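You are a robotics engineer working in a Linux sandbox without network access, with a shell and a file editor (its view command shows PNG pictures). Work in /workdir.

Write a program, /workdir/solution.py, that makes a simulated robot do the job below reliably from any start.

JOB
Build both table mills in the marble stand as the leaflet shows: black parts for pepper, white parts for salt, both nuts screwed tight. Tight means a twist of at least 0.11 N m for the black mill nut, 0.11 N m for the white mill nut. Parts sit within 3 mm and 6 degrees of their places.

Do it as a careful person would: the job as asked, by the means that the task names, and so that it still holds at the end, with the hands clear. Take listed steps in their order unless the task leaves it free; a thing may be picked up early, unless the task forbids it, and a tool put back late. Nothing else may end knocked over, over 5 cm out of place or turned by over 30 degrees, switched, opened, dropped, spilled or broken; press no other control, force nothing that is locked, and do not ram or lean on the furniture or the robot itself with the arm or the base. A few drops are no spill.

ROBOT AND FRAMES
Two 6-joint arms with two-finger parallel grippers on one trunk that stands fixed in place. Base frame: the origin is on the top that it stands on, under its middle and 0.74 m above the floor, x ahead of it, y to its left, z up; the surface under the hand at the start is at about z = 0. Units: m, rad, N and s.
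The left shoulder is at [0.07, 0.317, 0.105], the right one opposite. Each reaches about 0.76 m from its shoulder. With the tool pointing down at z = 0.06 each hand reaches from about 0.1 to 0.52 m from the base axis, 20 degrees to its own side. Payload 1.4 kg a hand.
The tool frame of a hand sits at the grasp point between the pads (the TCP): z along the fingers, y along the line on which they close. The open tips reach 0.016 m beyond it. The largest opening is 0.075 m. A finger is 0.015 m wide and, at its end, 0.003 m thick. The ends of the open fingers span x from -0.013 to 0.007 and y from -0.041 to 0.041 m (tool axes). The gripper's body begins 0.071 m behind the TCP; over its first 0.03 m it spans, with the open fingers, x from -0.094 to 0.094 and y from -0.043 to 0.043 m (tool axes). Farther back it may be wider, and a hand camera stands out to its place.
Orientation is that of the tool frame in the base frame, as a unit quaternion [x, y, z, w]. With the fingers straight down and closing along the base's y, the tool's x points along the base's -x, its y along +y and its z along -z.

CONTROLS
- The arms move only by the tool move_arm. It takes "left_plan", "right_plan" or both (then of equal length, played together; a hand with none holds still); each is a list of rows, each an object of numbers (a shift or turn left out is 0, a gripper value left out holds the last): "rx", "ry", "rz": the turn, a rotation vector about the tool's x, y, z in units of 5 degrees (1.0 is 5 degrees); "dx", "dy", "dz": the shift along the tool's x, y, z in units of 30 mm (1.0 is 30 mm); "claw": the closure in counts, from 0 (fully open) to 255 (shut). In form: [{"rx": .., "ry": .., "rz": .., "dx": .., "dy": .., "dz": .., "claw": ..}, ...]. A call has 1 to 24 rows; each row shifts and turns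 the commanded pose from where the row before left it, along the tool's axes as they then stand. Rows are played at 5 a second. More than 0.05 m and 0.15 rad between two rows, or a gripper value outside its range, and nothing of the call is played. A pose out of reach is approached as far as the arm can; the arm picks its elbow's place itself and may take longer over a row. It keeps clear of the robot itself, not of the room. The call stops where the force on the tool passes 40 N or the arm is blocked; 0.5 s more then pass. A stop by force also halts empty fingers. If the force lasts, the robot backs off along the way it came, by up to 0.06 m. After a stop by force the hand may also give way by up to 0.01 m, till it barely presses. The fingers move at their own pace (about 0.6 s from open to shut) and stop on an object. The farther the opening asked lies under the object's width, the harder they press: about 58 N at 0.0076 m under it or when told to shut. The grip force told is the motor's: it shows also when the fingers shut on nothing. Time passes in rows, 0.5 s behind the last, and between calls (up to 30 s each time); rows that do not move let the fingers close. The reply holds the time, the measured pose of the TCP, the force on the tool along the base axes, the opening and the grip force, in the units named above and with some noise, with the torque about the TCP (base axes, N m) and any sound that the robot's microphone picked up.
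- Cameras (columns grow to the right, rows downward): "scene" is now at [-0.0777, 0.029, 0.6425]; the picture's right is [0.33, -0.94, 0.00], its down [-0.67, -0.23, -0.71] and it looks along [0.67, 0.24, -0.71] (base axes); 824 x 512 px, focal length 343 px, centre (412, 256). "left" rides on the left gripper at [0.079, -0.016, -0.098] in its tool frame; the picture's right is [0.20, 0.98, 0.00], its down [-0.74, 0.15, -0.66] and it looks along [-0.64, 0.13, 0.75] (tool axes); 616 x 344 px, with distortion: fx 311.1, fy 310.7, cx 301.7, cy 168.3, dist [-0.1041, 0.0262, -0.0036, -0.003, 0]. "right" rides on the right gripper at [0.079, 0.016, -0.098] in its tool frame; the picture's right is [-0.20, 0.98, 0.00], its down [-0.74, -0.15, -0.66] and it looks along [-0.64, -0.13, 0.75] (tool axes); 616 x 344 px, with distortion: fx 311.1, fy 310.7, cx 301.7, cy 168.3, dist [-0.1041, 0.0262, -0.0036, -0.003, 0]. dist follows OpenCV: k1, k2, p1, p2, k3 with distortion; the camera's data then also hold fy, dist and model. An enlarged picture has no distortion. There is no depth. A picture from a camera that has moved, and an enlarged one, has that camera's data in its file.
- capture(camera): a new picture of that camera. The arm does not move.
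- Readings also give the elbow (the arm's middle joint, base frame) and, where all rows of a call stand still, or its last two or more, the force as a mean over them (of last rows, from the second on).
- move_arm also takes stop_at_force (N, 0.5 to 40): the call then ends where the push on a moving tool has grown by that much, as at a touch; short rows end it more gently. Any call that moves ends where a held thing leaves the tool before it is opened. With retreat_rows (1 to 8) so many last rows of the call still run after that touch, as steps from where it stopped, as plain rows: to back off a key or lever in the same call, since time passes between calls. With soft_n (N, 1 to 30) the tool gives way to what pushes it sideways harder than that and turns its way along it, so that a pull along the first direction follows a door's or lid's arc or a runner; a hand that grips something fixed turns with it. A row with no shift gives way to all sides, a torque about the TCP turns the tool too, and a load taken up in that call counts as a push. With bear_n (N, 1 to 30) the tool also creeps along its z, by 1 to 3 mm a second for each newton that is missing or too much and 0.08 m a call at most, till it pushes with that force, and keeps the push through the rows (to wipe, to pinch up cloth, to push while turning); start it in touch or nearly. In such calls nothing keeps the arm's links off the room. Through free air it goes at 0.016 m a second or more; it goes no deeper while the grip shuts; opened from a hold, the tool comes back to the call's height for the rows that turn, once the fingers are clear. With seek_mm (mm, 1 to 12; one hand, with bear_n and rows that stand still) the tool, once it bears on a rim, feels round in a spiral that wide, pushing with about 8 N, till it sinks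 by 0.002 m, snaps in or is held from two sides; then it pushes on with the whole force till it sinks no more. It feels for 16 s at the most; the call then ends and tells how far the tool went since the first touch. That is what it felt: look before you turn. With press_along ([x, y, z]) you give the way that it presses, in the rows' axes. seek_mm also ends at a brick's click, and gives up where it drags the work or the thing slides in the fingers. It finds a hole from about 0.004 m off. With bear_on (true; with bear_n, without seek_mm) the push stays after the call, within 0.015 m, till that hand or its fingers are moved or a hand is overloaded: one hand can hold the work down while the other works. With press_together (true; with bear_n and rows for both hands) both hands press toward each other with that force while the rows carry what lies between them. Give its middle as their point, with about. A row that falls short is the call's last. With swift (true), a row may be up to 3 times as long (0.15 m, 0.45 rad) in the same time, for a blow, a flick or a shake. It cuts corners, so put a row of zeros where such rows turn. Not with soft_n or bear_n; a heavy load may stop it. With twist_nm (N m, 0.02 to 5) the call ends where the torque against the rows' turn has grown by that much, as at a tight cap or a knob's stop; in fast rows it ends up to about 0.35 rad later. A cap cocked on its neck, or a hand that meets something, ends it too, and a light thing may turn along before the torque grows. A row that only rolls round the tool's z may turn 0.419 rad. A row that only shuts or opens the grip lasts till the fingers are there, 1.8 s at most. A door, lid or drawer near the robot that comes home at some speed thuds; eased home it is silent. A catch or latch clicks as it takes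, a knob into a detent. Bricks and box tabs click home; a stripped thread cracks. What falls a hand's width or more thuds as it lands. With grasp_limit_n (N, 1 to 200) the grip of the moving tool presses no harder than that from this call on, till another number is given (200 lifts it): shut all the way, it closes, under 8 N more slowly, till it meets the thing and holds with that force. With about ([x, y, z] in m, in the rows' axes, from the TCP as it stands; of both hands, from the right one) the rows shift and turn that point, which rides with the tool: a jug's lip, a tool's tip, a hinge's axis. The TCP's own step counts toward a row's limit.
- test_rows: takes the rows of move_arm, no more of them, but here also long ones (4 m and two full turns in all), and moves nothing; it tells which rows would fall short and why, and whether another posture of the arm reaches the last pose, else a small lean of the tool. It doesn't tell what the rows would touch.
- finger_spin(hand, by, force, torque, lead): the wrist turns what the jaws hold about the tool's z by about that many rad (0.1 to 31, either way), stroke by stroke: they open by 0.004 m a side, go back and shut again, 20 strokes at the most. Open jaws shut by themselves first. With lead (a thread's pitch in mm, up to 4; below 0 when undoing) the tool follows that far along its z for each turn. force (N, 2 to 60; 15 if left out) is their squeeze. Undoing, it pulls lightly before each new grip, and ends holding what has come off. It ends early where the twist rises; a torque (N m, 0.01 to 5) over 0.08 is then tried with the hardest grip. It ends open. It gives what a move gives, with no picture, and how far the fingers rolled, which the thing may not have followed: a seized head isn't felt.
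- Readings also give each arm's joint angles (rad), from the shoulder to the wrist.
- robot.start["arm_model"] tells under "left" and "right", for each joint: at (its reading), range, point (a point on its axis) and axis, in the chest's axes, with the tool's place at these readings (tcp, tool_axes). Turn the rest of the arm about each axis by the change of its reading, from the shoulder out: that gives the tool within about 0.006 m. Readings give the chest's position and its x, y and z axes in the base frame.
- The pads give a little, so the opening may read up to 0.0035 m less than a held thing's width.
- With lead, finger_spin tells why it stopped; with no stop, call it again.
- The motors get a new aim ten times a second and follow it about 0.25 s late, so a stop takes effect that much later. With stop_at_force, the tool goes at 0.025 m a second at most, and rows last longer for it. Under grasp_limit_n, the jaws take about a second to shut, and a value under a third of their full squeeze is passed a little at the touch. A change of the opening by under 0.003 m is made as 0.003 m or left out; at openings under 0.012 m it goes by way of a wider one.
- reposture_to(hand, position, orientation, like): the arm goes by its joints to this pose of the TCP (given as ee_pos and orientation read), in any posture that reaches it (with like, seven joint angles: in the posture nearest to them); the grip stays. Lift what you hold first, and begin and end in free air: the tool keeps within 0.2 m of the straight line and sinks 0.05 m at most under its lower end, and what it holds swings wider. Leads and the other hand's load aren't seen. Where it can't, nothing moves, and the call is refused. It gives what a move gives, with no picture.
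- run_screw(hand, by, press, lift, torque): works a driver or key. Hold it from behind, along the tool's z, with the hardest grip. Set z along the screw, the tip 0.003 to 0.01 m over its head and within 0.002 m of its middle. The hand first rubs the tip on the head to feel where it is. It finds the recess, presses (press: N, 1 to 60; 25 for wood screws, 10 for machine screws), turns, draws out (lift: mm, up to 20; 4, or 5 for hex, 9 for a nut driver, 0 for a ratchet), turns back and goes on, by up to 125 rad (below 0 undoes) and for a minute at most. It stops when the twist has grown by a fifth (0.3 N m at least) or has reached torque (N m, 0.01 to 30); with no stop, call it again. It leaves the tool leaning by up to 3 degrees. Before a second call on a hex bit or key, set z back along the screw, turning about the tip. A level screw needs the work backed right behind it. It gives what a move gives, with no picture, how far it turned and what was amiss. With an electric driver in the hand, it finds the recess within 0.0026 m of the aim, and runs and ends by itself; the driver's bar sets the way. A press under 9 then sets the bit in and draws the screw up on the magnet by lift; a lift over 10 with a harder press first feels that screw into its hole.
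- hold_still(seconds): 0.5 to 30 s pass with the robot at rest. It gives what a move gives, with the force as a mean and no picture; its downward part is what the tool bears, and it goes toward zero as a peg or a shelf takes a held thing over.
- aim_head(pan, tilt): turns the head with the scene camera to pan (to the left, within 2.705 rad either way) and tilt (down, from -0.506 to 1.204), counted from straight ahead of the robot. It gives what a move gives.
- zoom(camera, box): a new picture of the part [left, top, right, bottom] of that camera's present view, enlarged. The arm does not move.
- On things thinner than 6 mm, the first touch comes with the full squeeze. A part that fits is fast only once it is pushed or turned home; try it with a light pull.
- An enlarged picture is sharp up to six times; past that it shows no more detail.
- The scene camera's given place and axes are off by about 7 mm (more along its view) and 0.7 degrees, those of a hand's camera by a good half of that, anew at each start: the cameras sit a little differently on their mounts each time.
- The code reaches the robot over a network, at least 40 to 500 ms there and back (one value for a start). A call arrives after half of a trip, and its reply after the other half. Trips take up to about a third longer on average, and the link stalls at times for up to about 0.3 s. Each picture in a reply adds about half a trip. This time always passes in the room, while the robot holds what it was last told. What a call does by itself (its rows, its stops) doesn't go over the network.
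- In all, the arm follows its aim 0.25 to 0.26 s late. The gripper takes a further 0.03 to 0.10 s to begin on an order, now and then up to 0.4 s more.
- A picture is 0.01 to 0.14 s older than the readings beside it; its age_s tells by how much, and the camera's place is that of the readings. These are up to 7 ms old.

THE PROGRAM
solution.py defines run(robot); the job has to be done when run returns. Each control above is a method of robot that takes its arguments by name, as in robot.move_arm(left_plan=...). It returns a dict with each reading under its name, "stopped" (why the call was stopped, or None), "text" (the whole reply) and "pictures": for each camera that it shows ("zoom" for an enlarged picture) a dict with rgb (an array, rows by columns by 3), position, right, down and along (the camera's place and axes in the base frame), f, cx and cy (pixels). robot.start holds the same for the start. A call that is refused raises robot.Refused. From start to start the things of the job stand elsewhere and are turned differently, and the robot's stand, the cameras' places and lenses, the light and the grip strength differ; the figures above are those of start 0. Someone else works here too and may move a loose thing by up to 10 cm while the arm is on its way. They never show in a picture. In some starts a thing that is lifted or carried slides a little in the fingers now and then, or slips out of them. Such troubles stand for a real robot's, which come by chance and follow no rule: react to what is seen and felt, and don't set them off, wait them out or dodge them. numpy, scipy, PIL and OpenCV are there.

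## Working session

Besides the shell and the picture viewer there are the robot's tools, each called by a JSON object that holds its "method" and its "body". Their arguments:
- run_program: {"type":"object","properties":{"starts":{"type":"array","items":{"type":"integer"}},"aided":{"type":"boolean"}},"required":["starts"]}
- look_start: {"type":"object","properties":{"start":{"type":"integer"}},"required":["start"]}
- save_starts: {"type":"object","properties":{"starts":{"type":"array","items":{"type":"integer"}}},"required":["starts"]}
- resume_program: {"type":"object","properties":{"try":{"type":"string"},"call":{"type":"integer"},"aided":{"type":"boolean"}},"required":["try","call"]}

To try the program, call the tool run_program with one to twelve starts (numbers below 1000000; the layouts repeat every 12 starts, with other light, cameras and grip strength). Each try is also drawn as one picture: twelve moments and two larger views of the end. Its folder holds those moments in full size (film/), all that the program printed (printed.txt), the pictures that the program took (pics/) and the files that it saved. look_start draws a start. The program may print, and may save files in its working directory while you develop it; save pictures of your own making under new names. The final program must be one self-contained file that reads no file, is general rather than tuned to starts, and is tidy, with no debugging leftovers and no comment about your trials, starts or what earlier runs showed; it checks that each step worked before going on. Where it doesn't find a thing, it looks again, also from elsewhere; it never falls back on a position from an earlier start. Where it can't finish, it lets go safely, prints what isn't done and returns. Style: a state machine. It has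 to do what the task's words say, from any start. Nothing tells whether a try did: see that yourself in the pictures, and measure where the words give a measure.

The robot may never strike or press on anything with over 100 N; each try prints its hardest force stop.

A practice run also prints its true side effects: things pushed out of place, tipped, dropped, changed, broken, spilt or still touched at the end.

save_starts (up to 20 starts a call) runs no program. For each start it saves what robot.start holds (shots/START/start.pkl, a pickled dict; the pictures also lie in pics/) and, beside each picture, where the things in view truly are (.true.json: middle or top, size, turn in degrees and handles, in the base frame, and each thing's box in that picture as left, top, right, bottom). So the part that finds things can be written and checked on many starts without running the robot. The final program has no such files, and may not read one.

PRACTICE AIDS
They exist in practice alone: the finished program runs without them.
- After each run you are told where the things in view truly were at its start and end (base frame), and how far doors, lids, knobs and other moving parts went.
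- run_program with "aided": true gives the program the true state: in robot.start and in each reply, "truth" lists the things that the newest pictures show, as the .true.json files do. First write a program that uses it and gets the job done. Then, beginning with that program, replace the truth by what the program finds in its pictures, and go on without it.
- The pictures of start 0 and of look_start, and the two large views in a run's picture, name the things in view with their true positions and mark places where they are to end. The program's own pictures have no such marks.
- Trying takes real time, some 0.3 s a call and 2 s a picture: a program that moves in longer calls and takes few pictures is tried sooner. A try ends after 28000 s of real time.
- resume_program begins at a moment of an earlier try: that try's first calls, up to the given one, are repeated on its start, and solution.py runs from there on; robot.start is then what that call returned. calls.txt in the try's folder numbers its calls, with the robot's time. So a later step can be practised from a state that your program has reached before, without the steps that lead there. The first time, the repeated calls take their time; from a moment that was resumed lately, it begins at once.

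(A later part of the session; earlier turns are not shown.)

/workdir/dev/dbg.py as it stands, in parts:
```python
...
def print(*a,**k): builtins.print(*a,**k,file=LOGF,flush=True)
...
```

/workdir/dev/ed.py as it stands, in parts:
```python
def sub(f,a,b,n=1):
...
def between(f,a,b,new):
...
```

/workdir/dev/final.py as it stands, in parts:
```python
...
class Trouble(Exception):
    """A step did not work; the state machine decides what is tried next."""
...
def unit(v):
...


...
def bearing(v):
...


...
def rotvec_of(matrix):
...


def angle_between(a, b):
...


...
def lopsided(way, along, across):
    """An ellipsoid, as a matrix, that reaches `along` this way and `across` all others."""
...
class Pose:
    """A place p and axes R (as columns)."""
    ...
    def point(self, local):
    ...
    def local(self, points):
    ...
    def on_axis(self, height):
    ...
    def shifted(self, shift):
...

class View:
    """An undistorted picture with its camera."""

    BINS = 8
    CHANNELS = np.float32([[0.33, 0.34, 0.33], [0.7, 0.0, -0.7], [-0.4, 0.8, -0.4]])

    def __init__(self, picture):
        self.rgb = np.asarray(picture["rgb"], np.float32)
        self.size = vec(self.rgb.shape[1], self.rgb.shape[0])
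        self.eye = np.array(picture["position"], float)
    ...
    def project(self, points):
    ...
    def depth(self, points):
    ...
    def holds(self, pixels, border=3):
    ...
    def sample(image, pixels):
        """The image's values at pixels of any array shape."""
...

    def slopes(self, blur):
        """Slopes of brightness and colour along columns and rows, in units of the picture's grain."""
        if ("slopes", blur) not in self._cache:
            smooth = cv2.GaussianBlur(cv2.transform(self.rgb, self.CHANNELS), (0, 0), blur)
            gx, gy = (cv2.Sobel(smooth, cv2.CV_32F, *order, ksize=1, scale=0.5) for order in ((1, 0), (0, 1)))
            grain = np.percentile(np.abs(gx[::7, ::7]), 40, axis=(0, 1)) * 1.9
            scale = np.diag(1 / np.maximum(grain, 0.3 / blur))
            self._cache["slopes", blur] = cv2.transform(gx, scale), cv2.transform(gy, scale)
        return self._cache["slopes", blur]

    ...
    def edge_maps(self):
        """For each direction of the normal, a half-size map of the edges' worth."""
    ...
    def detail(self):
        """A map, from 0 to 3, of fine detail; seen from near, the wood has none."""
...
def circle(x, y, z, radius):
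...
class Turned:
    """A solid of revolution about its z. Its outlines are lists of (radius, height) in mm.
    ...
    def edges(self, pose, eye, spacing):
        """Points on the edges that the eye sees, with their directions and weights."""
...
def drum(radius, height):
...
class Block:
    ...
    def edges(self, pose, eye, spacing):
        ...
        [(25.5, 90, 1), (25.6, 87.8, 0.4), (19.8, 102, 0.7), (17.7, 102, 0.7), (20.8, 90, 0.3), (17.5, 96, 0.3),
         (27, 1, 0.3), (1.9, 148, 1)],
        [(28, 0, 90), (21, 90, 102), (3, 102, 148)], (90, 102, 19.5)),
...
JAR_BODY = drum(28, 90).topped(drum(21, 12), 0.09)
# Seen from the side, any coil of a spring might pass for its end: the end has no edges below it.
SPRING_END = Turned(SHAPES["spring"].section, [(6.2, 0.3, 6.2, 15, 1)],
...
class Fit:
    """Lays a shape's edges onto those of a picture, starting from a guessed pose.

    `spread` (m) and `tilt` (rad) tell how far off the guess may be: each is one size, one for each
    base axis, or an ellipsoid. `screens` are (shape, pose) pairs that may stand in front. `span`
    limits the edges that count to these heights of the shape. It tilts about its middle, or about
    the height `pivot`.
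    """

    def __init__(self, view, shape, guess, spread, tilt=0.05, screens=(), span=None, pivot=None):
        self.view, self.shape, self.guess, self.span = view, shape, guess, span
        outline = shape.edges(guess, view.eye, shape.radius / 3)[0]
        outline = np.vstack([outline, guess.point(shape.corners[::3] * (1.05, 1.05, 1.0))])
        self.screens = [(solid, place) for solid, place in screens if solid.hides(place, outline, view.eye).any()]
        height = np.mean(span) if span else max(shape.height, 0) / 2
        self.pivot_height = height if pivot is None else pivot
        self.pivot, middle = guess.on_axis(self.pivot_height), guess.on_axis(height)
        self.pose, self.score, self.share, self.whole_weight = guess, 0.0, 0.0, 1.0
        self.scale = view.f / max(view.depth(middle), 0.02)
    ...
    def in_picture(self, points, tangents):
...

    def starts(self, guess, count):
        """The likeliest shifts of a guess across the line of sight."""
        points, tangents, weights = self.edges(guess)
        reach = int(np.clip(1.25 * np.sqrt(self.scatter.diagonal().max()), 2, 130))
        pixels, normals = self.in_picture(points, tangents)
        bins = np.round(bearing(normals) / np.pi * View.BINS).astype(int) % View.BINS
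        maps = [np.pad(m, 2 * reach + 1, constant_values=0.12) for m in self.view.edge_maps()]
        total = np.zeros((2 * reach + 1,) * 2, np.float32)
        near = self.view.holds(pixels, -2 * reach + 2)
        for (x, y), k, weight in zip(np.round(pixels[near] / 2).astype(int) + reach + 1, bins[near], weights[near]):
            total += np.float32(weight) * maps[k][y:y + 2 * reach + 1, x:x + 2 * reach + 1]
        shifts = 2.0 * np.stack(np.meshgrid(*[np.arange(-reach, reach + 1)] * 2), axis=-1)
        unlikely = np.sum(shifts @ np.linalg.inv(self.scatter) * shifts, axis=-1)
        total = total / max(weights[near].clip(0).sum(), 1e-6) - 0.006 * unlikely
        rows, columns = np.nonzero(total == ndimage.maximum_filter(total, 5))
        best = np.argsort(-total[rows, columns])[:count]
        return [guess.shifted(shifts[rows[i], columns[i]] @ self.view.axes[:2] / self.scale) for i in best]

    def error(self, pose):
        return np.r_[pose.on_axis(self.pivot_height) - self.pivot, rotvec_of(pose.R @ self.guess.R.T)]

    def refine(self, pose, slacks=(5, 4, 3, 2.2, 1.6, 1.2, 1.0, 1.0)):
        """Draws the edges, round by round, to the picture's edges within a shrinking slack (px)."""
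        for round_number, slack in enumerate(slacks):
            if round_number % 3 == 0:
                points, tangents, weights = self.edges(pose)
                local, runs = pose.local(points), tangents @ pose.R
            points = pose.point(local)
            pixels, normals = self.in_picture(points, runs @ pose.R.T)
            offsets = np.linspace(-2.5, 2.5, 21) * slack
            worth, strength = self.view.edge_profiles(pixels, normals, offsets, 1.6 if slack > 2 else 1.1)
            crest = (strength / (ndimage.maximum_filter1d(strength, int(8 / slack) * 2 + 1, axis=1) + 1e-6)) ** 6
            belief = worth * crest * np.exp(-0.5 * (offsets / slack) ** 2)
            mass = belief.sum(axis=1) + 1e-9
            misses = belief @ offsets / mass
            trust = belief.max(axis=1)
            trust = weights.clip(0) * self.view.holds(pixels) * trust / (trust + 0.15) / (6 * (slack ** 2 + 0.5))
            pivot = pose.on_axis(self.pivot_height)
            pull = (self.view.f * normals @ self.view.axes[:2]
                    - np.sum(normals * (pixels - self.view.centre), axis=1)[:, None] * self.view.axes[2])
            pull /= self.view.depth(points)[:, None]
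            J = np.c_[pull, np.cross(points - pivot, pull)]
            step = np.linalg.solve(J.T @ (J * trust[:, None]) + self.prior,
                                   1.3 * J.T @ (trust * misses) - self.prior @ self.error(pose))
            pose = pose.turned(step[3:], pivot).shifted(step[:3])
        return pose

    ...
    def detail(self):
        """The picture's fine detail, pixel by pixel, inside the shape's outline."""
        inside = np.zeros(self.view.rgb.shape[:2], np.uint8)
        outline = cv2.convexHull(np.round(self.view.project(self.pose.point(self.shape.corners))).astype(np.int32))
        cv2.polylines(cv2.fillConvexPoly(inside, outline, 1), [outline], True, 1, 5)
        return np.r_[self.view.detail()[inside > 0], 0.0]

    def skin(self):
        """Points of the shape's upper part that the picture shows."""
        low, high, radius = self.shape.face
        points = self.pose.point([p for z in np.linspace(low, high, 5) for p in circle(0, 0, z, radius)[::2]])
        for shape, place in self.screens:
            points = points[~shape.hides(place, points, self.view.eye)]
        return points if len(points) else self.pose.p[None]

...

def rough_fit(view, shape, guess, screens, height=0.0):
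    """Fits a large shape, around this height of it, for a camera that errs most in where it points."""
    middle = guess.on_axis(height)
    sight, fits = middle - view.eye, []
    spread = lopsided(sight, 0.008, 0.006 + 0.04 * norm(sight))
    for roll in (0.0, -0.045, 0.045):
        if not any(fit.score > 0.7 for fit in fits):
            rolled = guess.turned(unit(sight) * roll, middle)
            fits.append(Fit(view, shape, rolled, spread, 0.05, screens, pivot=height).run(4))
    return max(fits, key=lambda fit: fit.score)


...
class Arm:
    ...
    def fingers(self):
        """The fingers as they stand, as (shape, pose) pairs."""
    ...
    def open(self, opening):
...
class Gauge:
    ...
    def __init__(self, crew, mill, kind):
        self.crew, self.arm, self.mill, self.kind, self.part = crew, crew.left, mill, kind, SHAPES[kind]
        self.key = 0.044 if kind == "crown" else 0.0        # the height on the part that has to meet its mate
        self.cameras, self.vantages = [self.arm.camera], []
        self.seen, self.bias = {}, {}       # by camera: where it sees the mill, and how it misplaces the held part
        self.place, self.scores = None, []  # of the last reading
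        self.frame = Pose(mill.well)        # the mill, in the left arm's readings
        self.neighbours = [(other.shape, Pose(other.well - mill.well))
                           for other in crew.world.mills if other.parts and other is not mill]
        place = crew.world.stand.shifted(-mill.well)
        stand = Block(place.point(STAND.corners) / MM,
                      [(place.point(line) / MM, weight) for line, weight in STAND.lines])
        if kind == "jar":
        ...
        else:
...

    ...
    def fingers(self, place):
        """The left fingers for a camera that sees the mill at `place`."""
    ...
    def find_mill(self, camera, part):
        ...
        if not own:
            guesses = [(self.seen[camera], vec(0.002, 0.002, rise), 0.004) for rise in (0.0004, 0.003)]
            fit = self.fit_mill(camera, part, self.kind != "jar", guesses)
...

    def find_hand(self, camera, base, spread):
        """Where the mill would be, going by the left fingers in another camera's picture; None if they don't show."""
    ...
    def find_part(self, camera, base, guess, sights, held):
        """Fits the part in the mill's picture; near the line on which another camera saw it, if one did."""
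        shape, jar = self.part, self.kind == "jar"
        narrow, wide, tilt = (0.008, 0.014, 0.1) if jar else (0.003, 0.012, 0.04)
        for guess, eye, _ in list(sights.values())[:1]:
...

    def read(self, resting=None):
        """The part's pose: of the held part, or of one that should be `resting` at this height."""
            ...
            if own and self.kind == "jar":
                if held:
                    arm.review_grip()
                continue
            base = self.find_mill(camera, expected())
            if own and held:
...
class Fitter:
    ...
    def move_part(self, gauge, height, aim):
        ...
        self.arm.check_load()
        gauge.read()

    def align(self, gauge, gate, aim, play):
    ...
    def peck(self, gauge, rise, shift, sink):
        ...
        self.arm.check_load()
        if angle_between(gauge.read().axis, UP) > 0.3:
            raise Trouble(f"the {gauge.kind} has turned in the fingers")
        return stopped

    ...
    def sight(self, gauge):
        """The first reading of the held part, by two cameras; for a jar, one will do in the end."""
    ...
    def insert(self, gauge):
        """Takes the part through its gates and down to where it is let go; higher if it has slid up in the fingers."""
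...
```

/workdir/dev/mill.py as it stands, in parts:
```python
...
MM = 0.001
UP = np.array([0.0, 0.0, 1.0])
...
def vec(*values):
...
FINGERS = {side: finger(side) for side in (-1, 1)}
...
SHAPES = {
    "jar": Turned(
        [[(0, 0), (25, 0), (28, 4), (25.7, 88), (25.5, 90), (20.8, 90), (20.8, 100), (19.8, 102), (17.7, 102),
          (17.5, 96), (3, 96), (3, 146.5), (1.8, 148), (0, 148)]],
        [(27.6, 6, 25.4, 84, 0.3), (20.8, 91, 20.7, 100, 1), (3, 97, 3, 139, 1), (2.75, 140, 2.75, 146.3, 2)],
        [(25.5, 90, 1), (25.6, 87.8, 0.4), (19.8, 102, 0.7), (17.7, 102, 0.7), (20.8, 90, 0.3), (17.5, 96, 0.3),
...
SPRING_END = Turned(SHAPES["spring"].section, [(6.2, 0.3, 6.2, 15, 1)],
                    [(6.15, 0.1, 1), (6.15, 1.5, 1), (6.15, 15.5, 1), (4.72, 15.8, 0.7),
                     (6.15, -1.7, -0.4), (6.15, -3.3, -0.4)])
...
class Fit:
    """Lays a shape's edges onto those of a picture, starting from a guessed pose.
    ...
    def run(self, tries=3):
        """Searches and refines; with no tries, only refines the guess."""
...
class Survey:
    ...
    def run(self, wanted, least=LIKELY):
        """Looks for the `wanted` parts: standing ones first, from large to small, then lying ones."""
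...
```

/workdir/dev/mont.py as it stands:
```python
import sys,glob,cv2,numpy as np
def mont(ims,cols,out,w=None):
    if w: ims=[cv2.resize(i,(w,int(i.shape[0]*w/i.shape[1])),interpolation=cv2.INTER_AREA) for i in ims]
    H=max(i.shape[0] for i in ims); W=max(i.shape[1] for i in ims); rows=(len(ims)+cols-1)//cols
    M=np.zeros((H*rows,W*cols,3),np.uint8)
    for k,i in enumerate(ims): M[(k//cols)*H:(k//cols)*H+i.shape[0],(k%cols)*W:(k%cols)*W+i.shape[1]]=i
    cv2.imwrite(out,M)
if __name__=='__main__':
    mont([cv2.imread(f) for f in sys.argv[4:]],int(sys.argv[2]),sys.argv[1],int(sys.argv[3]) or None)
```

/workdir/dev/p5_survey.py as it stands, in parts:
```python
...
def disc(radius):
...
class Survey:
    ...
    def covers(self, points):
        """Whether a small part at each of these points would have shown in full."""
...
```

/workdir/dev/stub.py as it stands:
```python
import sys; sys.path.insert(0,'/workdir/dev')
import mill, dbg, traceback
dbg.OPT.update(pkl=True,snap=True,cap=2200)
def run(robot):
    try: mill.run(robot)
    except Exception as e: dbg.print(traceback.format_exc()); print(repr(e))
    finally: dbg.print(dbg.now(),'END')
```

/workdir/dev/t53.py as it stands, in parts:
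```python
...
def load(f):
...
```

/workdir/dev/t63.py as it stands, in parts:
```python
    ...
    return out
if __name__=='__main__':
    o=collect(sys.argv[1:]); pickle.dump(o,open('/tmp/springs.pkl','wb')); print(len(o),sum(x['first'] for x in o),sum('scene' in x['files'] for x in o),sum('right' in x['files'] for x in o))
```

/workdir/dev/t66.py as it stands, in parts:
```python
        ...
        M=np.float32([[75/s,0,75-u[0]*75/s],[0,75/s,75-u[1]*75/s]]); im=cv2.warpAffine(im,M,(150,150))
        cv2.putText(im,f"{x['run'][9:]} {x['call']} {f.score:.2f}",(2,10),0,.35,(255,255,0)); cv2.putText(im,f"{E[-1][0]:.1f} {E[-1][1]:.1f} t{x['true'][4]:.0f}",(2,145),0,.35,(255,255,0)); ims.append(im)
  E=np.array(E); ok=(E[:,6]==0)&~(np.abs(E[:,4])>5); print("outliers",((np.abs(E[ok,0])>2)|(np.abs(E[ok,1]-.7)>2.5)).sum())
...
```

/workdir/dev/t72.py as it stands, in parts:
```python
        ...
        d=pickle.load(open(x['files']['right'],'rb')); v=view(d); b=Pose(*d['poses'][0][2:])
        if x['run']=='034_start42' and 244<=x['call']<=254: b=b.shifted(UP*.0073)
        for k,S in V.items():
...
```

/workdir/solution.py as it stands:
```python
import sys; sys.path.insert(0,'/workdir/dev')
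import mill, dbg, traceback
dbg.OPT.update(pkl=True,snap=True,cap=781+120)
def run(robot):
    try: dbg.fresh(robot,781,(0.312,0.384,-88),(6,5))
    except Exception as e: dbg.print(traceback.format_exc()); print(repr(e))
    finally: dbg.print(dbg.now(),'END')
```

View /tmp/a.png

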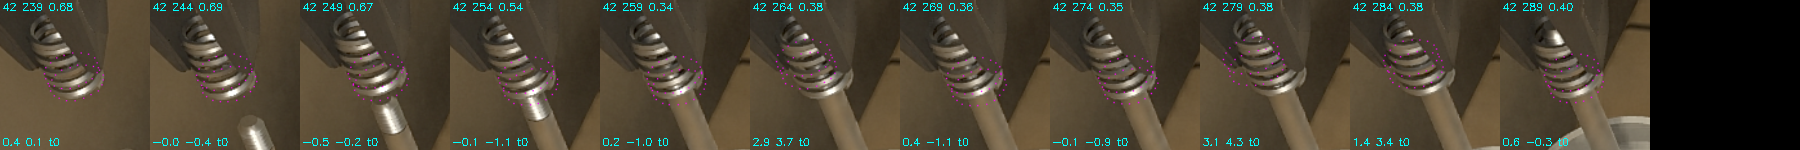

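```bash
cd /workdir/dev; cat > t73.py <<'E'
import pickle,cv2,numpy as np,sys,time,os
from t63 import *
from mont import mont
np.set_printoptions(precision=2,suppress=True,linewidth=200)
HD,EH,HW,WG,MODE,FING=map(float,os.environ.get("P","3 4.5 9 .5 1 1").split())
def cover(view,solids,grow=0):
    mask=np.zeros(view.rgb.shape[:2],np.uint8)
    for shape,pose in solids:
        for corners in pose.point(shape.hulls):
            cv2.fillConvexPoly(mask,cv2.convexHull(np.round(view.project(corners)).astype(np.int32)),1)
    return np.float32(cv2.dilate(mask,disc(grow)))
class CoilFit(Fit):
    def prepare(self,mill):
        view,guess=self.view,self.guess
        inner=cover(view,[(drum(6,EH),guess)])
        halo=cover(view,[(drum(HW,HD+2.5),guess*Pose(-UP*HD*MM))])*(1-cover(view,[(drum(6.8,16),guess*Pose(-UP*.0005))]))
        x,y,w,h=cv2.boundingRect(np.uint8(inner+halo))
        g=int(1.2*MM*self.scale)
        masks=[[mill],[(drum(3,9),mill[1]*Pose(UP*.139))],[]][int(MODE)],[mill]
        means=[]
        for part,m in zip((inner,halo),masks):
            k=part[y:y+h,x:x+w]; known=1-cover(view,m,g)
            tot=[cv2.matchTemplate(np.float32(a),k,cv2.TM_CCORR) for a in (view.detail()/3*known,known)]
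            means.append((tot[0]+.3*.15*k.sum())/(tot[1]+.15*k.sum()))
        self.match=means[0]-means[1]; self.corner=vec(x,y); return self
    def starts(self,guess,count):
        M=self.match
        shifts=np.stack(np.meshgrid(np.arange(M.shape[1]),np.arange(M.shape[0])),axis=-1)-self.corner
        total=M-.01*np.sum(shifts@np.linalg.inv(self.scatter)*shifts,axis=-1)
        r,c=np.nonzero(total==ndimage.maximum_filter(total,9)); best=np.argsort(-total[r,c])[:count]
        return [guess.shifted(shifts[r[i],c[i]]@self.view.axes[:2]/self.scale) for i in best]
    def rate(self,pose):
        s,share=super().rate(pose)
        m=View.sample(self.match,(self.view.project(pose.p)-self.view.project(self.guess.p)+self.corner)[None])[0]
        return (1-WG)*s+WG*m,1.0
    def refine(self,pose): return super().refine(pose,(2.2,1.6,1.2,1.0,1.0))
if __name__=='__main__':
  o=pickle.load(open('/tmp/springs.pkl','rb')); rng=np.random.default_rng(0); ims=[]; E=[]
  for x in o:
    for cam in sys.argv[1:]:
        if cam not in x['files'] or 'left' not in x['files']: continue
        d=pickle.load(open(x['files'][cam],'rb')); v=view(d); L=pickle.load(open(x['files']['left'],'rb'))
        base=Pose(*d['poses'][0][2:]); lb=Pose(*L['poses'][0][2:]); t=x['true'][:3]*MM
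        if cam=='right' and x['run']=='034_start42' and 244<=x['call']<=254: base=base.shifted(UP*.0073)
        line=unit(t-lb.local(L['eye']))
        g=base*Pose(t+line*rng.uniform(-7,7)*MM+rng.normal(0,1,3)*MM)
        S=[(SHAPES['jar'],base)]
        if FING and len(d['poses'])>2 and d['poses'][2]:
            tool=Pose(*d['poses'][2][2:]); S+=[(b,tool*Pose((0,s*x['w']/2,0))) for s in(-1,1) for b in FINGERS[s]]
        t0=time.time(); f=CoilFit(v,SPRING_END,g,lopsided(base.R@line,.006,.002),.03,S).prepare(S[0]).run(); dt=time.time()-t0
        e=(f.pose.p-base.point(t)); sight=unit(g.p-v.eye); ac=unit(np.cross(UP,sight)); up=np.cross(sight,ac)
        E.append([e@ac*1e3,e@up*1e3,f.score,x['true'][2],x['true'][4]])
        c=base.point(t+UP*.002); u=v.project(c); s=v.f/v.depth(c)*.017
        im=(255*(v.rgb[:,:,::-1]/255.)**(1/1.4)).astype(np.uint8).copy()
        for p in v.project(f.pose.point(drum(6,4).corners)): cv2.circle(im,tuple(np.round(p).astype(int).tolist()),1,(255,0,255))
        M=np.float32([[75/s,0,75-u[0]*75/s],[0,75/s,75-u[1]*75/s]]); im=cv2.warpAffine(im,M,(150,150))
        cv2.putText(im,f"{x['run'][9:]} {x['call']} {f.score:.2f}",(2,10),0,.35,(255,255,0)); cv2.putText(im,f"{E[-1][0]:.1f} {E[-1][1]:.1f} t{x['true'][4]:.0f}",(2,145),0,.35,(255,255,0))
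        if x['true'][4]==0 and (abs(E[-1][0])>2 or abs(E[-1][1]-.7)>2.2): ims.append(im)
  E=np.array(E); ok=E[:,4]==0
  print(os.environ.get('P'),len(E),'out',len(ims),'mean',E[ok,:2].mean(0),'sd',E[ok,:2].std(0),'score',np.percentile(E[:,2],[0,5,25,50,100]),f'{dt:.2f}')
  if ims: mont(ims[:48],12,'/tmp/a.png',None)
E
(for P in "3 4.5 9 .5 0 1" "3 4.5 9 .5 2 1" "3 4.5 9 1 1 1"; do P="$P" python t73.py right scene; done) & (for P in "3 4.5 9 .5 1 0" "4 3.5 9 .5 1 1" "3 4.5 9 .5 1 1" ; do P="$P" python t73.py right scene; done); wait
```

```text
3 4.5 9 .5 0 1 129 out 2 mean [-0.18  0.86] sd [0.53 0.78] score [0.24 0.39 0.46 0.52 0.71] 0.13
3 4.5 9 .5 1 0 129 out 0 mean [-0.19  0.74] sd [0.51 0.51] score [0.29 0.32 0.37 0.44 0.64] 0.14
3 4.5 9 .5 2 1 129 out 0 mean [-0.19  0.6 ] sd [0.51 0.51] score [0.4  0.46 0.51 0.56 0.71] 0.14
4 3.5 9 .5 1 1 129 out 0 mean [-0.17  0.87] sd [0.5  0.54] score [0.28 0.39 0.47 0.55 0.72] 0.14
3 4.5 9 1 1 1 129 out 5 mean [-0.21  0.6 ] sd [2.28 2.37] score [0.27 0.35 0.4  0.53 0.75] 0.15
3 4.5 9 .5 1 1 129 out 0 mean [-0.19  0.78] sd [0.51 0.48] score [0.38 0.4  0.47 0.53 0.71] 0.12
```

```bash
cd /workdir/dev; sed -i 's/\[\]\]\[int(MODE)\],\[mill\]/[],[]][int(MODE)],[mill]*(MODE<3)/' t73.py; (for P in "3 4.5 9 .5 3 1" "3 4.5 9 .6 3 0" ; do P="$P" python t73.py right scene; done) & (for P in "3 4.5 9 .5 2 0" "3 4 9 .4 3 1" ; do P="$P" python t73.py right scene; done); wait; grep -n "def disc" -A3 p*.py; grep -n "SPRING_END\|\.detail()" p*.py
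```

```text
3 4.5 9 .5 3 1 129 out 3 mean [-0.18  0.44] sd [0.51 0.74] score [0.36 0.42 0.49 0.53 0.71] 0.13
3 4.5 9 .5 2 0 129 out 0 mean [-0.19  0.56] sd [0.51 0.52] score [0.32 0.36 0.42 0.46 0.64] 0.15
3 4 9 .4 3 1 129 out 3 mean [-0.18  0.49] sd [0.51 0.7 ] score [0.35 0.41 0.49 0.54 0.72] 0.11
3 4.5 9 .6 3 0 129 out 3 mean [-0.17  0.38] sd [0.51 0.75] score [0.32 0.37 0.41 0.46 0.65] 0.10
p5_survey.py:95:def disc(radius):
p5_survey.py-96-    return cv2.getStructuringElement(cv2.MORPH_ELLIPSE, (2 * radius + 1,) * 2)
p5_survey.py-97-
p5_survey.py-98-
--
p6_plan.py:50:    def discomfort(slack, room):
p6_plan.py-51-        tight = np.maximum(vec(0.03, 0.012, 0.002) - room[:, None], 0) @ vec(12, 70, 300)
p6_plan.py-52-        return tight + 3 * np.maximum(0.25 - slack, 0)
p6_plan.py-53-
p2_vision.py:350:SPRING_END = Turned(SHAPES["spring"].section, [(6.2, 0.3, 6.2, 15, 1)],
p2_vision.py:471:        return np.r_[self.view.detail()[inside > 0], 0.0]
p8_pick.py:41:        return fit.score > least - 0.1 and fit.detail().mean() > (0.4 if fit.score > least + 0.1 else 0.8)
p8_pick.py:278:            covered = np.array([fit.detail().sum() for _, fit in fits])
p9_fit.py:103:                shape, narrow = SPRING_END, narrow + lopsided(base.pose.axis, 0.0015, 0.0)
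p9_fit.py:109:            searches.insert(0, (narrow, 0.36 if held and (jar or shape is SPRING_END) else 0.42))
```

```bash
cd /workdir/dev; mkdir -p bak12; cp p[0-9]_*.py bak12/; cat > t74.py <<'E'
"""left camera's depth error on the held spring, by model"""
import pickle,numpy as np,glob,os,collections,sys
from t63 import *
np.set_printoptions(precision=2,suppress=True,linewidth=200)
S0=SHAPES['spring']
def mk(w,r,ri,z0=.5,z1=15.5,ww=1,wi=.7): return Turned(S0.section,[(w,1,w,15,ww)],[(r,z0,1),(r,z1,1),(ri,z1+.3,wi),(ri,z0-.3,wi)],reversible=True)
V={'old':S0,'r.97':mk(6.02,5.97,4.58),'r.97 w6.2':mk(6.2,5.97,4.58),'short':mk(6.2,6.15,4.72,1,15),'r.97short':mk(6.02,5.97,4.58,1,15),'r.97long':mk(6.02,5.97,4.58,0,16),'in4.4':mk(6.2,6.15,4.4),'in5':mk(6.2,6.15,5.0),'r.95':mk(5.9,5.85,4.5)}
M=np.array([[0.20,0.98,0.],[-0.74,0.15,-0.66],[-0.64,0.13,0.75]]); U,_,W=np.linalg.svd(M); M=U@W
R=collections.defaultdict(list); rng=np.random.default_rng(0)
for x in pickle.load(open('/tmp/springs.pkl','rb')):
    if 'left' in x['files'] and x['true'][2]>150 and x['true'][4]==0:
        f=x['files']['left']; n=int(f.split('_')[-1][:-4]); g=glob.glob(os.path.dirname(f)+f'/*_{n-1}.pkl')[0]
        L=pickle.load(open(f,'rb')); d=pickle.load(open(g,'rb'))
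        if not d['txt'].startswith('grip') or not d['poses'][0]: continue
        v=view(d); b=Pose(*L['poses'][0][2:]); rec=Pose(*d['poses'][0][2:]); t=b.point(x['true'][:3]*MM+UP*.008)
        Rt=v.axes.T@M; tool=Pose(v.eye-Rt@vec(.079,-.016,-.098),Rt); tool=tool.shifted(Rt[:,1]*tool.local(rec.on_axis(.008))[1])
        S=[(bl,tool*Pose((0,s*x['w']/2,0))) for s in(-1,1) for bl in FINGERS[s]]
        line=unit(t-v.eye); start=rec.shifted(line*((t-rec.on_axis(.008))@line))
        for k,sh in V.items():
            p=start
            for i in range(2):
                ft=Fit(v,sh,p,lopsided(Rt[:,1],.0008,.003),lopsided(Rt[:,1],.03,.015),S).run(); p=ft.pose
            R[k].append([(p.on_axis(.008)-t)@line*1e3,ft.score,np.degrees((rotvec_of(p.R@b.R.T))@Rt[:,1]),x['true'][3]])
for k,r in R.items(): r=np.array(r); print(k,len(r),'depth mean %.1f sd %.1f'%(r[:,0].mean(),r[:,0].std()),np.percentile(r[:,0],[0,100]),'score',np.percentile(r[:,1],[0,50]))
E
python t74.py
```

```text
old 57 depth mean 2.3 sd 2.6 [-1.91  8.62] score [0.55 0.69]
r.97 57 depth mean 0.5 sd 1.6 [-3.18  3.4 ] score [0.58 0.69]
r.97 w6.2 57 depth mean 2.0 sd 1.6 [-1.31  5.  ] score [0.59 0.69]
short 57 depth mean 1.7 sd 2.4 [-2.92  6.1 ] score [0.53 0.69]
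r.97short 57 depth mean 0.4 sd 1.5 [-3.04  2.97] score [0.59 0.68]
r.97long 57 depth mean 3.3 sd 2.0 [0.24 7.03] score [0.56 0.67]
in4.4 57 depth mean 2.4 sd 2.1 [-2.03  8.54] score [0.58 0.68]
in5 57 depth mean 1.4 sd 2.2 [-2.52  7.98] score [0.56 0.66]
r.95 57 depth mean -0.2 sd 1.1 [-3.03  2.49] score [0.6  0.73]
```

```bash
cd /workdir/dev; sed -i "s/^V={.*/V={str(a):mk(*a) for a in eval(sys.argv[1])}/" t74.py; python t74.py "[(5.9,5.85,4.5),(5.9,5.85,4.3),(5.9,5.85,4.65),(6,5.85,4.5),(5.8,5.75,4.4),(5.9,5.75,4.5)]" & python t74.py "[(5.9,5.85,4.5,.8,15.2),(5.9,5.85,4.5,.2,15.8),(5.9,5.9,4.5,.5,15.5,.5),(5.9,5.85,4.5,.5,15.5,2),(5.9,5.85,4.5,.5,15.5,1,1.2),(5.8,5.85,4.5)]"; wait
```

```text
(5.9, 5.85, 4.5) 57 depth mean -0.2 sd 1.1 [-3.03  2.49] score [0.6  0.73]
(5.9, 5.85, 4.3) 57 depth mean -0.4 sd 1.7 [-3.33  2.49] score [0.57 0.71]
(5.9, 5.85, 4.65) 57 depth mean 0.2 sd 1.1 [-2.6  2.2] score [0.54 0.72]
(6, 5.85, 4.5) 57 depth mean 0.2 sd 1.4 [-2.7   2.99] score [0.56 0.69]
(5.8, 5.75, 4.4) 57 depth mean -0.6 sd 1.1 [-2.66  3.2 ] score [0.61 0.73]
(5.9, 5.75, 4.5) 57 depth mean -0.2 sd 1.1 [-3.03  2.49] score [0.6  0.73]
(5.9, 5.85, 4.5, 0.8, 15.2) 57 depth mean -0.3 sd 1.1 [-3.16  2.35] score [0.6  0.73]
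(5.9, 5.85, 4.5, 0.2, 15.8) 57 depth mean 0.9 sd 2.1 [-2.31  8.47] score [0.53 0.66]
(5.9, 5.9, 4.5, 0.5, 15.5, 0.5) 57 depth mean -0.2 sd 1.1 [-3.03  2.49] score [0.6  0.73]
(5.9, 5.85, 4.5, 0.5, 15.5, 2) 57 depth mean -0.2 sd 1.1 [-3.03  2.49] score [0.6  0.73]
(5.9, 5.85, 4.5, 0.5, 15.5, 1, 1.2) 57 depth mean -0.2 sd 1.5 [-3.94  3.3 ] score [0.59 0.74]
(5.8, 5.85, 4.5) 57 depth mean -0.2 sd 1.1 [-3.03  2.49] score [0.6  0.73]
```

```bash
cd /workdir/dev; sed -i 's/return Turned(S0.section,/return Turned([[(ri+.08,0),(w+.1,0),(w+.1,16),(ri+.08,16)]],/; s/start=rec.shifted(line\*((t-rec.on_axis(.008))@line))/start=rec.shifted(line*((t-rec.on_axis(.008))@line+rng.choice([-.004,.004])))/' t74.py; python t74.py "[(6.2,6.15,4.72),(6.02,5.97,4.58),(5.9,5.85,4.5),(5.9,5.85,4.3),(5.9,5.85,4.7),(5.75,5.7,4.4)]" & python t74.py "[(6.2,6.15,4.72,1,15),(6.02,5.97,4.58,1,15),(5.9,5.85,4.5,1,15),(6.02,5.97,4.58,1.4,14.6),(6.02,5.97,4.58,.5,15.5,.3),(6.02,5.97,4.58,.5,15.5,2)]"; wait
```

```text
(6.2, 6.15, 4.72) 57 depth mean 2.2 sd 2.8 [-2.79  9.35] score [0.56 0.68]
(6.02, 5.97, 4.58) 57 depth mean 0.9 sd 2.8 [-4.    9.76] score [0.57 0.66]
(5.9, 5.85, 4.5) 57 depth mean 0.6 sd 4.4 [-5.62 10.47] score [0.55 0.68]
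(5.9, 5.85, 4.3) 57 depth mean 0.5 sd 4.9 [-6.59 10.69] score [0.54 0.66]
(5.9, 5.85, 4.7) 57 depth mean 0.2 sd 3.9 [-6.15  9.03] score [0.57 0.68]
(5.75, 5.7, 4.4) 57 depth mean -0.2 sd 4.6 [-7.13 11.71] score [0.53 0.62]
(6.2, 6.15, 4.72, 1, 15) 57 depth mean 2.1 sd 3.5 [-4.88  7.93] score [0.56 0.69]
(6.02, 5.97, 4.58, 1, 15) 57 depth mean 0.7 sd 3.9 [-7.65  7.15] score [0.57 0.69]
(5.9, 5.85, 4.5, 1, 15) 57 depth mean 0.0 sd 4.5 [-7.73 11.67] score [0.56 0.68]
(6.02, 5.97, 4.58, 1.4, 14.6) 57 depth mean 1.2 sd 4.2 [-5.6   9.72] score [0.58 0.7 ]
(6.02, 5.97, 4.58, 0.5, 15.5, 0.3) 57 depth mean 0.9 sd 2.8 [-4.25  9.68] score [0.56 0.67]
(6.02, 5.97, 4.58, 0.5, 15.5, 2) 57 depth mean 1.2 sd 2.9 [-3.67  9.78] score [0.51 0.67]
```

```bash
cd /workdir/dev; cat > e7.py <<'E'
from ed import *
V='p2_vision.py'
sub(V,'''    def slopes(self, blur):''','''    def cover(self, shape, pose, grow=0):
        """A mask of the pixels that a solid covers."""
        mask = np.zeros(self.rgb.shape[:2], np.uint8)
        for corners in pose.point(shape.hulls):
            cv2.fillConvexPoly(mask, cv2.convexHull(np.round(self.project(corners)).astype(np.int32)), 1)
        return cv2.dilate(mask, disc(grow))

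    def slopes(self, blur):''')
sub('p5_survey.py','''def disc(radius):
    return cv2.getStructuringElement(cv2.MORPH_ELLIPSE, (2 * radius + 1,) * 2)


''','')
sub(V,'''class View:
''','''def disc(radius):
    return cv2.getStructuringElement(cv2.MORPH_ELLIPSE, (2 * radius + 1,) * 2)


class View:
''')
sub(V,'''(27, 1, 0.3), (1.9, 148, 1)],''','''(27, 1, 0.3), (3.05, 140.2, 2), (1.9, 148, 1)],''')
between(V,'''# Seen from the side, any coil''','''SEATS = ''','')
between(V,'''    def starts(self, guess, count):''','''    def error(self, pose):''','''    def votes(self, guess):
        """A grid of shifts (px) of a guess, and how well the picture bears out each."""
        points, tangents, weights = self.edges(guess)
        reach = int(np.clip(1.25 * np.sqrt(self.scatter.diagonal().max()), 2, 130))
        pixels, normals = self.in_picture(points, tangents)
        bins = np.round(bearing(normals) / np.pi * View.BINS).astype(int) % View.BINS
        maps = [np.pad(m, 2 * reach + 1, constant_values=0.12) for m in self.view.edge_maps()]
        total = np.zeros((2 * reach + 1,) * 2, np.float32)
        near = self.view.holds(pixels, -2 * reach + 2)
        for (x, y), k, weight in zip(np.round(pixels[near] / 2).astype(int) + reach + 1, bins[near], weights[near]):
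            total += np.float32(weight) * maps[k][y:y + 2 * reach + 1, x:x + 2 * reach + 1]
        shifts = 2.0 * np.stack(np.meshgrid(*[np.arange(-reach, reach + 1)] * 2), axis=-1)
        return shifts, total / max(weights[near].clip(0).sum(), 1e-6)

    def starts(self, guess, count):
        """The likeliest shifts of a guess across the line of sight."""
        shifts, votes = self.votes(guess)
        total = votes - 0.006 * np.sum(shifts @ np.linalg.inv(self.scatter) * shifts, axis=-1)
        rows, columns = np.nonzero(total == ndimage.maximum_filter(total, 5))
        best = np.argsort(-total[rows, columns])[:count]
        return [guess.shifted(shifts[rows[i], columns[i]] @ self.view.axes[:2] / self.scale) for i in best]

''')
sub(V,'''    def refine(self, pose, slacks=(5, 4, 3, 2.2, 1.6, 1.2, 1.0, 1.0)):''','''    def refine(self, pose):''')
sub(V,'enumerate(slacks)','enumerate(self.SLACKS)')
sub(V,'''    the height `pivot`.
    """
''','''    the height `pivot`.
    """

    SLACKS = (5, 4, 3, 2.2, 1.6, 1.2, 1.0, 1.0)
''')
between(V,'''        inside = np.zeros(self.view.rgb.shape[:2], np.uint8)
        outline = cv2.convexHull''','''    def skin(self):''','''        return np.r_[self.view.detail()[self.view.cover(self.shape, self.pose, 2) > 0], 0.0]

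''')
sub(V,'''def rough_fit(view''','''class CoilFit(Fit):
    """Fits the free end of a spring that is held over a mill, a (shape, pose) pair.

    From the side its outline is faint and any coil might pass for its end. But the end is full of fine detail, and
    beyond it there are neither detail nor edges.
    """

    SLACKS = Fit.SLACKS[3:]
    END = Turned(SHAPES["spring"].section, [(6.2, 0.3, 6.2, 15, 1)],
                 [(6.15, 0.1, 1), (6.15, 1.5, 1), (6.15, 15.5, 1), (4.72, 15.8, 0.7),
                  (6.15, -1.7, -0.4), (6.15, -3.3, -0.4)])

    def __init__(self, view, mill, guess, spread, tilt, screens):
        super().__init__(view, self.END, guess, spread, tilt, screens)
        end, halo, skin = (view.cover(drum(radius, height), guess * Pose(-UP * sink * MM))
                           for radius, height, sink in ((6, 4.5, 0), (9, 5.5, 3), (6.8, 16, 0.5)))
        x, y, width, height = cv2.boundingRect(end | halo)
        clear, means = 1 - view.cover(*mill, int(1.2 * MM * self.scale)), []
        for region, counts in ((end, np.ones_like(clear)), (halo > skin, clear)):
            region = np.float32(region[y:y + height, x:x + width])
            detail, area = (cv2.matchTemplate(np.float32(image), region, cv2.TM_CCORR) / region.sum()
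                            for image in (counts * view.detail() / 3, counts))
            means.append((detail + 0.045) / (area + 0.15))
        self.contrast, self.corner = means[0] - means[1], vec(x, y)

    def votes(self, guess):
        rows, columns = np.indices(self.contrast.shape)[:, ::2, ::2]
        return np.dstack([columns, rows]) - self.corner, self.contrast[rows, columns]

    def rate(self, pose):
        shift = self.view.project(pose.p[None]) - self.view.project(self.guess.p)
        return (super().rate(pose)[0] + View.sample(self.contrast, self.corner + shift)[0]) / 2, 1.0


def rough_fit(view''')
F='p9_fit.py'
sub(F,'for rise in (0.0004, 0.003)]','for rise in (0.0004, 0.0015)]')
between(F,'''        shape, jar = self.part, self.kind == "jar"
        narrow''','''    def read(self''','''        jar = self.kind == "jar"
        narrow, wide, tilt = (0.008, 0.014, 0.1) if jar else (0.003, 0.012, 0.04)
        for guess, eye, _ in list(sights.values())[:1]:
            line = base.pose.R @ (guess.p - eye)
            narrow, wide, tilt = lopsided(line, 0.003, 0.001), lopsided(line, 0.012, 0.002), 0.03
        hand = held and not jar and self.find_hand(camera, base, wide)
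        place, mill = hand or base.pose, (self.base, base.pose)
        screens = self.screens(camera, base.pose) + self.fingers(place) + [mill]
        if held and self.kind == "spring":
            fit = CoilFit(base.view, mill, place * guess, (narrow + wide) / 2, tilt, screens).run()
            return fit if fit.score > 0.33 else None
        searches = [(wide, 0.42 if jar else 0.52)] if held else []
        if hand or jar or not held or len(self.scores) > 1:
            searches.insert(0, (narrow, 0.36 if held and jar else 0.42))
        for spread, least in searches:
            fit = Fit(base.view, self.part, place * guess, spread, tilt, screens).run()
            if fit.score > least:
                return fit
        return None

''')
sub(F,'''        if angle_between(gauge.read().axis, UP) > 0.3:
            raise Trouble(f"the {gauge.kind} has turned in the fingers")
''','''        gauge.read()
''')
sub(F,'''        if held:
            if len(sights) > 1:''','''        if held:
            if angle_between(pose.axis @ arm.pose.R, self.upright) > 0.3:
                raise Trouble(f"the {self.kind} has turned in the fingers")
            if len(sights) > 1:''')
sub(F,'''        self.neighbours = [''','''        self.upright = UP @ self.arm.pose.R         # in the tool's frame, as it was planned
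        self.neighbours = [''')
E
cat ed.py; python e7.py && sh build.sh && python lint.py; awk 'length>120' final.py; grep -n "refine(\|starts(" p*.py dbg.py
```

```text
def sub(f,a,b,n=1):
    f='/workdir/dev/'+f; s=open(f).read(); assert s.count(a)>=1,(f,a); open(f,'w').write(s.replace(a,b) if n==0 else s.replace(a,b,n))
def between(f,a,b,new):
    f='/workdir/dev/'+f; s=open(f).read(); i=s.index(a); j=s.index(b,i) if b else len(s); open(f,'w').write(s[:i]+new+s[j:])
unused local votes {'guess'}
unused local try_out {'lying', 'kinds'}
attrs never read set()
p2_vision.py:424:    def starts(self, guess, count):
p2_vision.py:435:    def refine(self, pose):
p2_vision.py:506:        for start in [start for guess in guesses for start in self.starts(guess, tries)] or [self.guess]:
p2_vision.py:507:            pose = self.refine(start)
```

```bash
cd /workdir/dev; cat > t75.py <<'E'
import pickle,cv2,numpy as np,sys,time,os
from t63 import *
np.set_printoptions(precision=2,suppress=True,linewidth=200)
o=pickle.load(open('/tmp/springs.pkl','rb')); rng=np.random.default_rng(1); E=[]; N=[]
for x in o:
    for cam in('right','scene'):
        if cam not in x['files'] or 'left' not in x['files']: continue
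        d=pickle.load(open(x['files'][cam],'rb')); v=view(d); L=pickle.load(open(x['files']['left'],'rb'))
        base=Pose(*d['poses'][0][2:]); lb=Pose(*L['poses'][0][2:]); t=x['true'][:3]*MM
        if cam=='right' and x['run']=='034_start42' and 244<=x['call']<=254: base=base.shifted(UP*.0073)
        line=unit(t-lb.local(L['eye']))
        S=[(SHAPES['jar'],base)]
        if len(d['poses'])>2 and d['poses'][2]:
            tool=Pose(*d['poses'][2][2:]); S+=[(b,tool*Pose((0,s*x['w']/2,0))) for s in(-1,1) for b in FINGERS[s]]
        for k in(-1,1):
            g=base*Pose(t+line*(2+k*6)*MM+rng.normal(0,1.5,3)*MM)
            f=CoilFit(v,S[0],g,lopsided(base.R@line,.0075,.0015),.03,S).run()
            e=(f.pose.p-base.point(t)); sight=unit(g.p-v.eye); ac=unit(np.cross(UP,sight)); up=np.cross(sight,ac)
            if x['true'][4]==0:
                E.append([e@ac*1e3,e@up*1e3,f.score])
                if abs(E[-1][0])>2 or abs(E[-1][1]-.7)>2.2 or f.score<.36: print(x['run'],x['call'],cam,k,np.array(E[-1]),x['true'])
        g=base*Pose(t+UP*.016); N.append(CoilFit(v,S[0],g,lopsided(base.R@line,.003,.0015),.03,S[:1]).run().score)
E=np.array(E); print(len(E),E[:,:2].mean(0),E[:,:2].std(0),np.percentile(E[:,2],[0,5,25,50,100]),'false',np.percentile(N,[50,90,100]))
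E
python t75.py & (head -30 t8.py | tail -22; python t8.py 2>&1 | tail -8); wait
```

```text
from emu import *
import sys
from dbg import kc
for s in map(int,sys.argv[1:]):
    t0=time.time(); r=Rob(s); L=Link(r); h=HeadCamera(L); w=World(); top=TopView(h,3)
    arms=[Arm(L,'left',1),Arm(L,'right',-1)]; B=[a.body(.85) for a in arms]
    w.room=find_room(top); find_stand(top,w,B)
    sv=Survey(h,top,w,B,.01,lambda t:True)
    w.board=find_board(top,h,sv.hidden)
    T=sv.run(w.wanted()); w.clutter=sv.clutter([])
    st=[o for o in truth(s) if 'marble' in o['name']][0]
    print(s,'stand',(w.stand.p[:2]-st['centre'][:2])*1000,'board',w.board and w.board.p,round(time.time()-t0,1),'lack',less(w.wanted(),T))
    tr=[o for o in truth(s) if kc(o)]; txt=[]
    for t in T:
        o=min(tr,key=lambda o:norm(t.middle-o['centre'])); d=norm(t.middle-o['centre'])*1000
        ok=kc(o)==(t.kind,t.colour) and d<15 and abs(np.degrees(np.arccos(t.pose.axis[2]))-o['tilt'])<20
        txt.append(f"{t.kind[:2]}{t.colour[0]}{t.score:.2f}"+('' if ok else f'<<BAD {t.middle} {t.pose.axis} {d:.0f}>>'))
    print('    ',' '.join(txt))
034_start46 213 right -1 [-2.22  0.22  0.38] [ -1.   0. 154.   1.   0.]
256 [-0.18  0.55] [0.52 0.51] [0.38 0.45 0.5  0.56 0.71] false [0.43 0.52 0.63]
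```

```bash
cd /workdir/dev; python t8.py 0 1 2 3 4 5 2>&1 | cut -c1-200 & python t8.py 6 7 8 9 10 11 2>&1 | cut -c1-200 > /tmp/b.txt; wait; cat /tmp/b.txt; grep -n "until" dbg.py; cat stub_inject.py
```

```text
Traceback (most recent call last):
  File "/workdir/dev/t8.py", line 5, in <module>
    t0=time.time(); r=Rob(s); L=Link(r); h=HeadCamera(L); w=World(); top=TopView(h,3)
                      ~~~^^^
  File "/workdir/dev/emu.py", line 18, in __init__
    o.s=s; o.M,o.P,o.T=mosaic(s); o.n=0
                       ~~~~~~^^^
  File "/workdir/dev/emu.py", line 5, in mosaic
    R=[rec(f'013_start{s}',n) for n in range(18,54)]
       ~~~^^^^^^^^^^^^^^^^^^^
  File "/workdir/dev/vt.py", line 5, in rec
    def rec(run,n): return pickle.load(open(glob.glob(f'/workdir/runs/{run}*/rec{n:03d}.pkl')[0],'rb'))
                                            ~~~~~~~~~~~~~~~~~~~~~~~~~~~~~~~~~~~~~~~~~~~~~~~~~^^^
IndexError: list index out of range
Traceback (most recent call last):
  File "/workdir/dev/t8.py", line 5, in <module>
    t0=time.time(); r=Rob(s); L=Link(r); h=HeadCamera(L); w=World(); top=TopView(h,3)
                      ~~~^^^
  File "/workdir/dev/emu.py", line 18, in __init__
    o.s=s; o.M,o.P,o.T=mosaic(s); o.n=0
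                       ~~~~~~^^^
  File "/workdir/dev/emu.py", line 5, in mosaic
    R=[rec(f'013_start{s}',n) for n in range(18,54)]
       ~~~^^^^^^^^^^^^^^^^^^^
  File "/workdir/dev/vt.py", line 5, in rec
    def rec(run,n): return pickle.load(open(glob.glob(f'/workdir/runs/{run}*/rec{n:03d}.pkl')[0],'rb'))
                                            ~~~~~~~~~~~~~~~~~~~~~~~~~~~~~~~~~~~~~~~~~~~~~~~~~^^^
IndexError: list index out of range
193:    if self.grasp.thing.kind==OPT.get('until'): raise RuntimeError('until')
import sys; sys.path.insert(0,'/workdir/dev')
import mill, dbg, traceback, resource
dbg.OPT.update(pkl=False,snap=True,cap=2400,drop={k:.3 for k in mill.STEPS},most={k:1 for k in mill.STEPS},only_to_mill=False,share=(.1,1.))
def run(robot):
    try: mill.run(robot)
    except Exception as e: dbg.print(traceback.format_exc()); print(repr(e))
    finally: dbg.print(dbg.now(),resource.getrusage(resource.RUSAGE_SELF).ru_maxrss//1024,'MB END')
```

```bash
cd /workdir/dev; python t8.py 12 13 14 15 16 17 2>&1 | cut -c1-200 & python t8.py 18 19 20 21 22 23 2>&1 | cut -c1-200 > /tmp/b.txt; wait; cat /tmp/b.txt; sed "s/cap=2200/cap=900,until='ring'/" stub.py > ../solution.py
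```

```text
12 stand [3.  1.9] board [0.2 0.3 0. ] 22.8 lack []
     crs0.79 jaw0.83 crs0.74 cob0.87 cow0.89 nuw0.94 nub0.86 riw0.95 rib0.94 sps0.74 jab0.70 sps0.68
13 stand [3.2 3.1] board [0.2 0.4 0. ] 7.9 lack []
     crs0.84 crs0.82 jab0.85 jaw0.89 cow0.84 cob0.75 nuw0.89 nub0.81 riw0.91 rib0.92 sps0.73 sps0.75
14 stand [1.6 1.1] board [ 0.2  0.4 -0. ] 24.8 lack [('nut', 'black'), ('spring', 'steel')]
     crs0.81 crs0.82 jaw0.92 nuw0.92 cow0.80 riw0.97 cob0.76 rib0.94 sps0.89 jab0.67
15 stand [1.2 0.6] board [ 0.2  0.3 -0. ] 8.1 lack []
     crs0.80 crs0.86 jaw0.85 jab0.76 nuw0.92 cob0.89 nub0.83 cow0.94 rib0.95 riw0.94 sps0.89 sps0.69
16 stand [0.4 0.6] board [ 0.2  0.2 -0. ] 9.0 lack []
     crs0.82 crs0.81 jab0.88 jaw0.84 nub0.83 cob0.87 cow0.89 nuw0.89 rib0.95 riw0.95 sps0.73 sps0.71
17 stand [0.9 0.4] board [ 0.2  0.3 -0. ] 9.6 lack []
     crs0.81 crs0.80 jaw0.89 jab0.77 nub0.78 nuw0.86 cow0.84 cob0.86 riw0.90 rib0.88 sps0.78 sps0.73
18 stand [ 0.1 -0.1] board [ 0.3  0.2 -0. ] 7.8 lack []
     crs0.88 crs0.88 jaw0.88 jab0.76 nuw0.88 nub0.86 cow0.89 cob0.89 riw0.96 rib0.98 sps0.74 sps0.77
19 stand [0.5 0. ] board [ 0.2  0.1 -0. ] 9.7 lack []
     crs0.86 crs0.85 jaw0.89 jab0.77 nub0.80 cob0.87 cow0.80 nuw0.87 riw0.93 rib0.91 sps0.87 sps0.68
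20 stand [-0.6 -0.3] board [ 0.2  0.2 -0. ] 9.9 lack []
     crs0.86 crs0.84 jaw0.91 jab0.73 nuw0.91 cow0.89 nub0.80 cob0.91 riw0.96 rib0.98 sps0.78 sps0.62
21 stand [ 0.1 -0.1] board [ 0.2  0.3 -0. ] 10.5 lack [('ring', 'white')]
     crs0.86 crs0.80 jaw0.88 jab0.77 nub0.82 cow0.86 cob0.77 nuw0.93 rib0.91 sps0.79 sps0.86
22 stand [2.6 2.2] board [ 0.2  0.3 -0. ] 7.4 lack []
     crs0.80 crs0.83 jab0.83 jaw0.85 nuw0.87 cob0.90 nub0.83 cow0.87 rib0.90 riw0.95 sps0.74 sps0.74
23 stand [2.5 1.3] board [ 0.2  0.3 -0. ] 10.5 lack [('ring', 'white')]
     crs0.75 crs0.84 jaw0.86 jab0.77 nub0.85 cow0.86 cob0.87 rib0.98 nuw0.86 sps0.76 sps0.79
```

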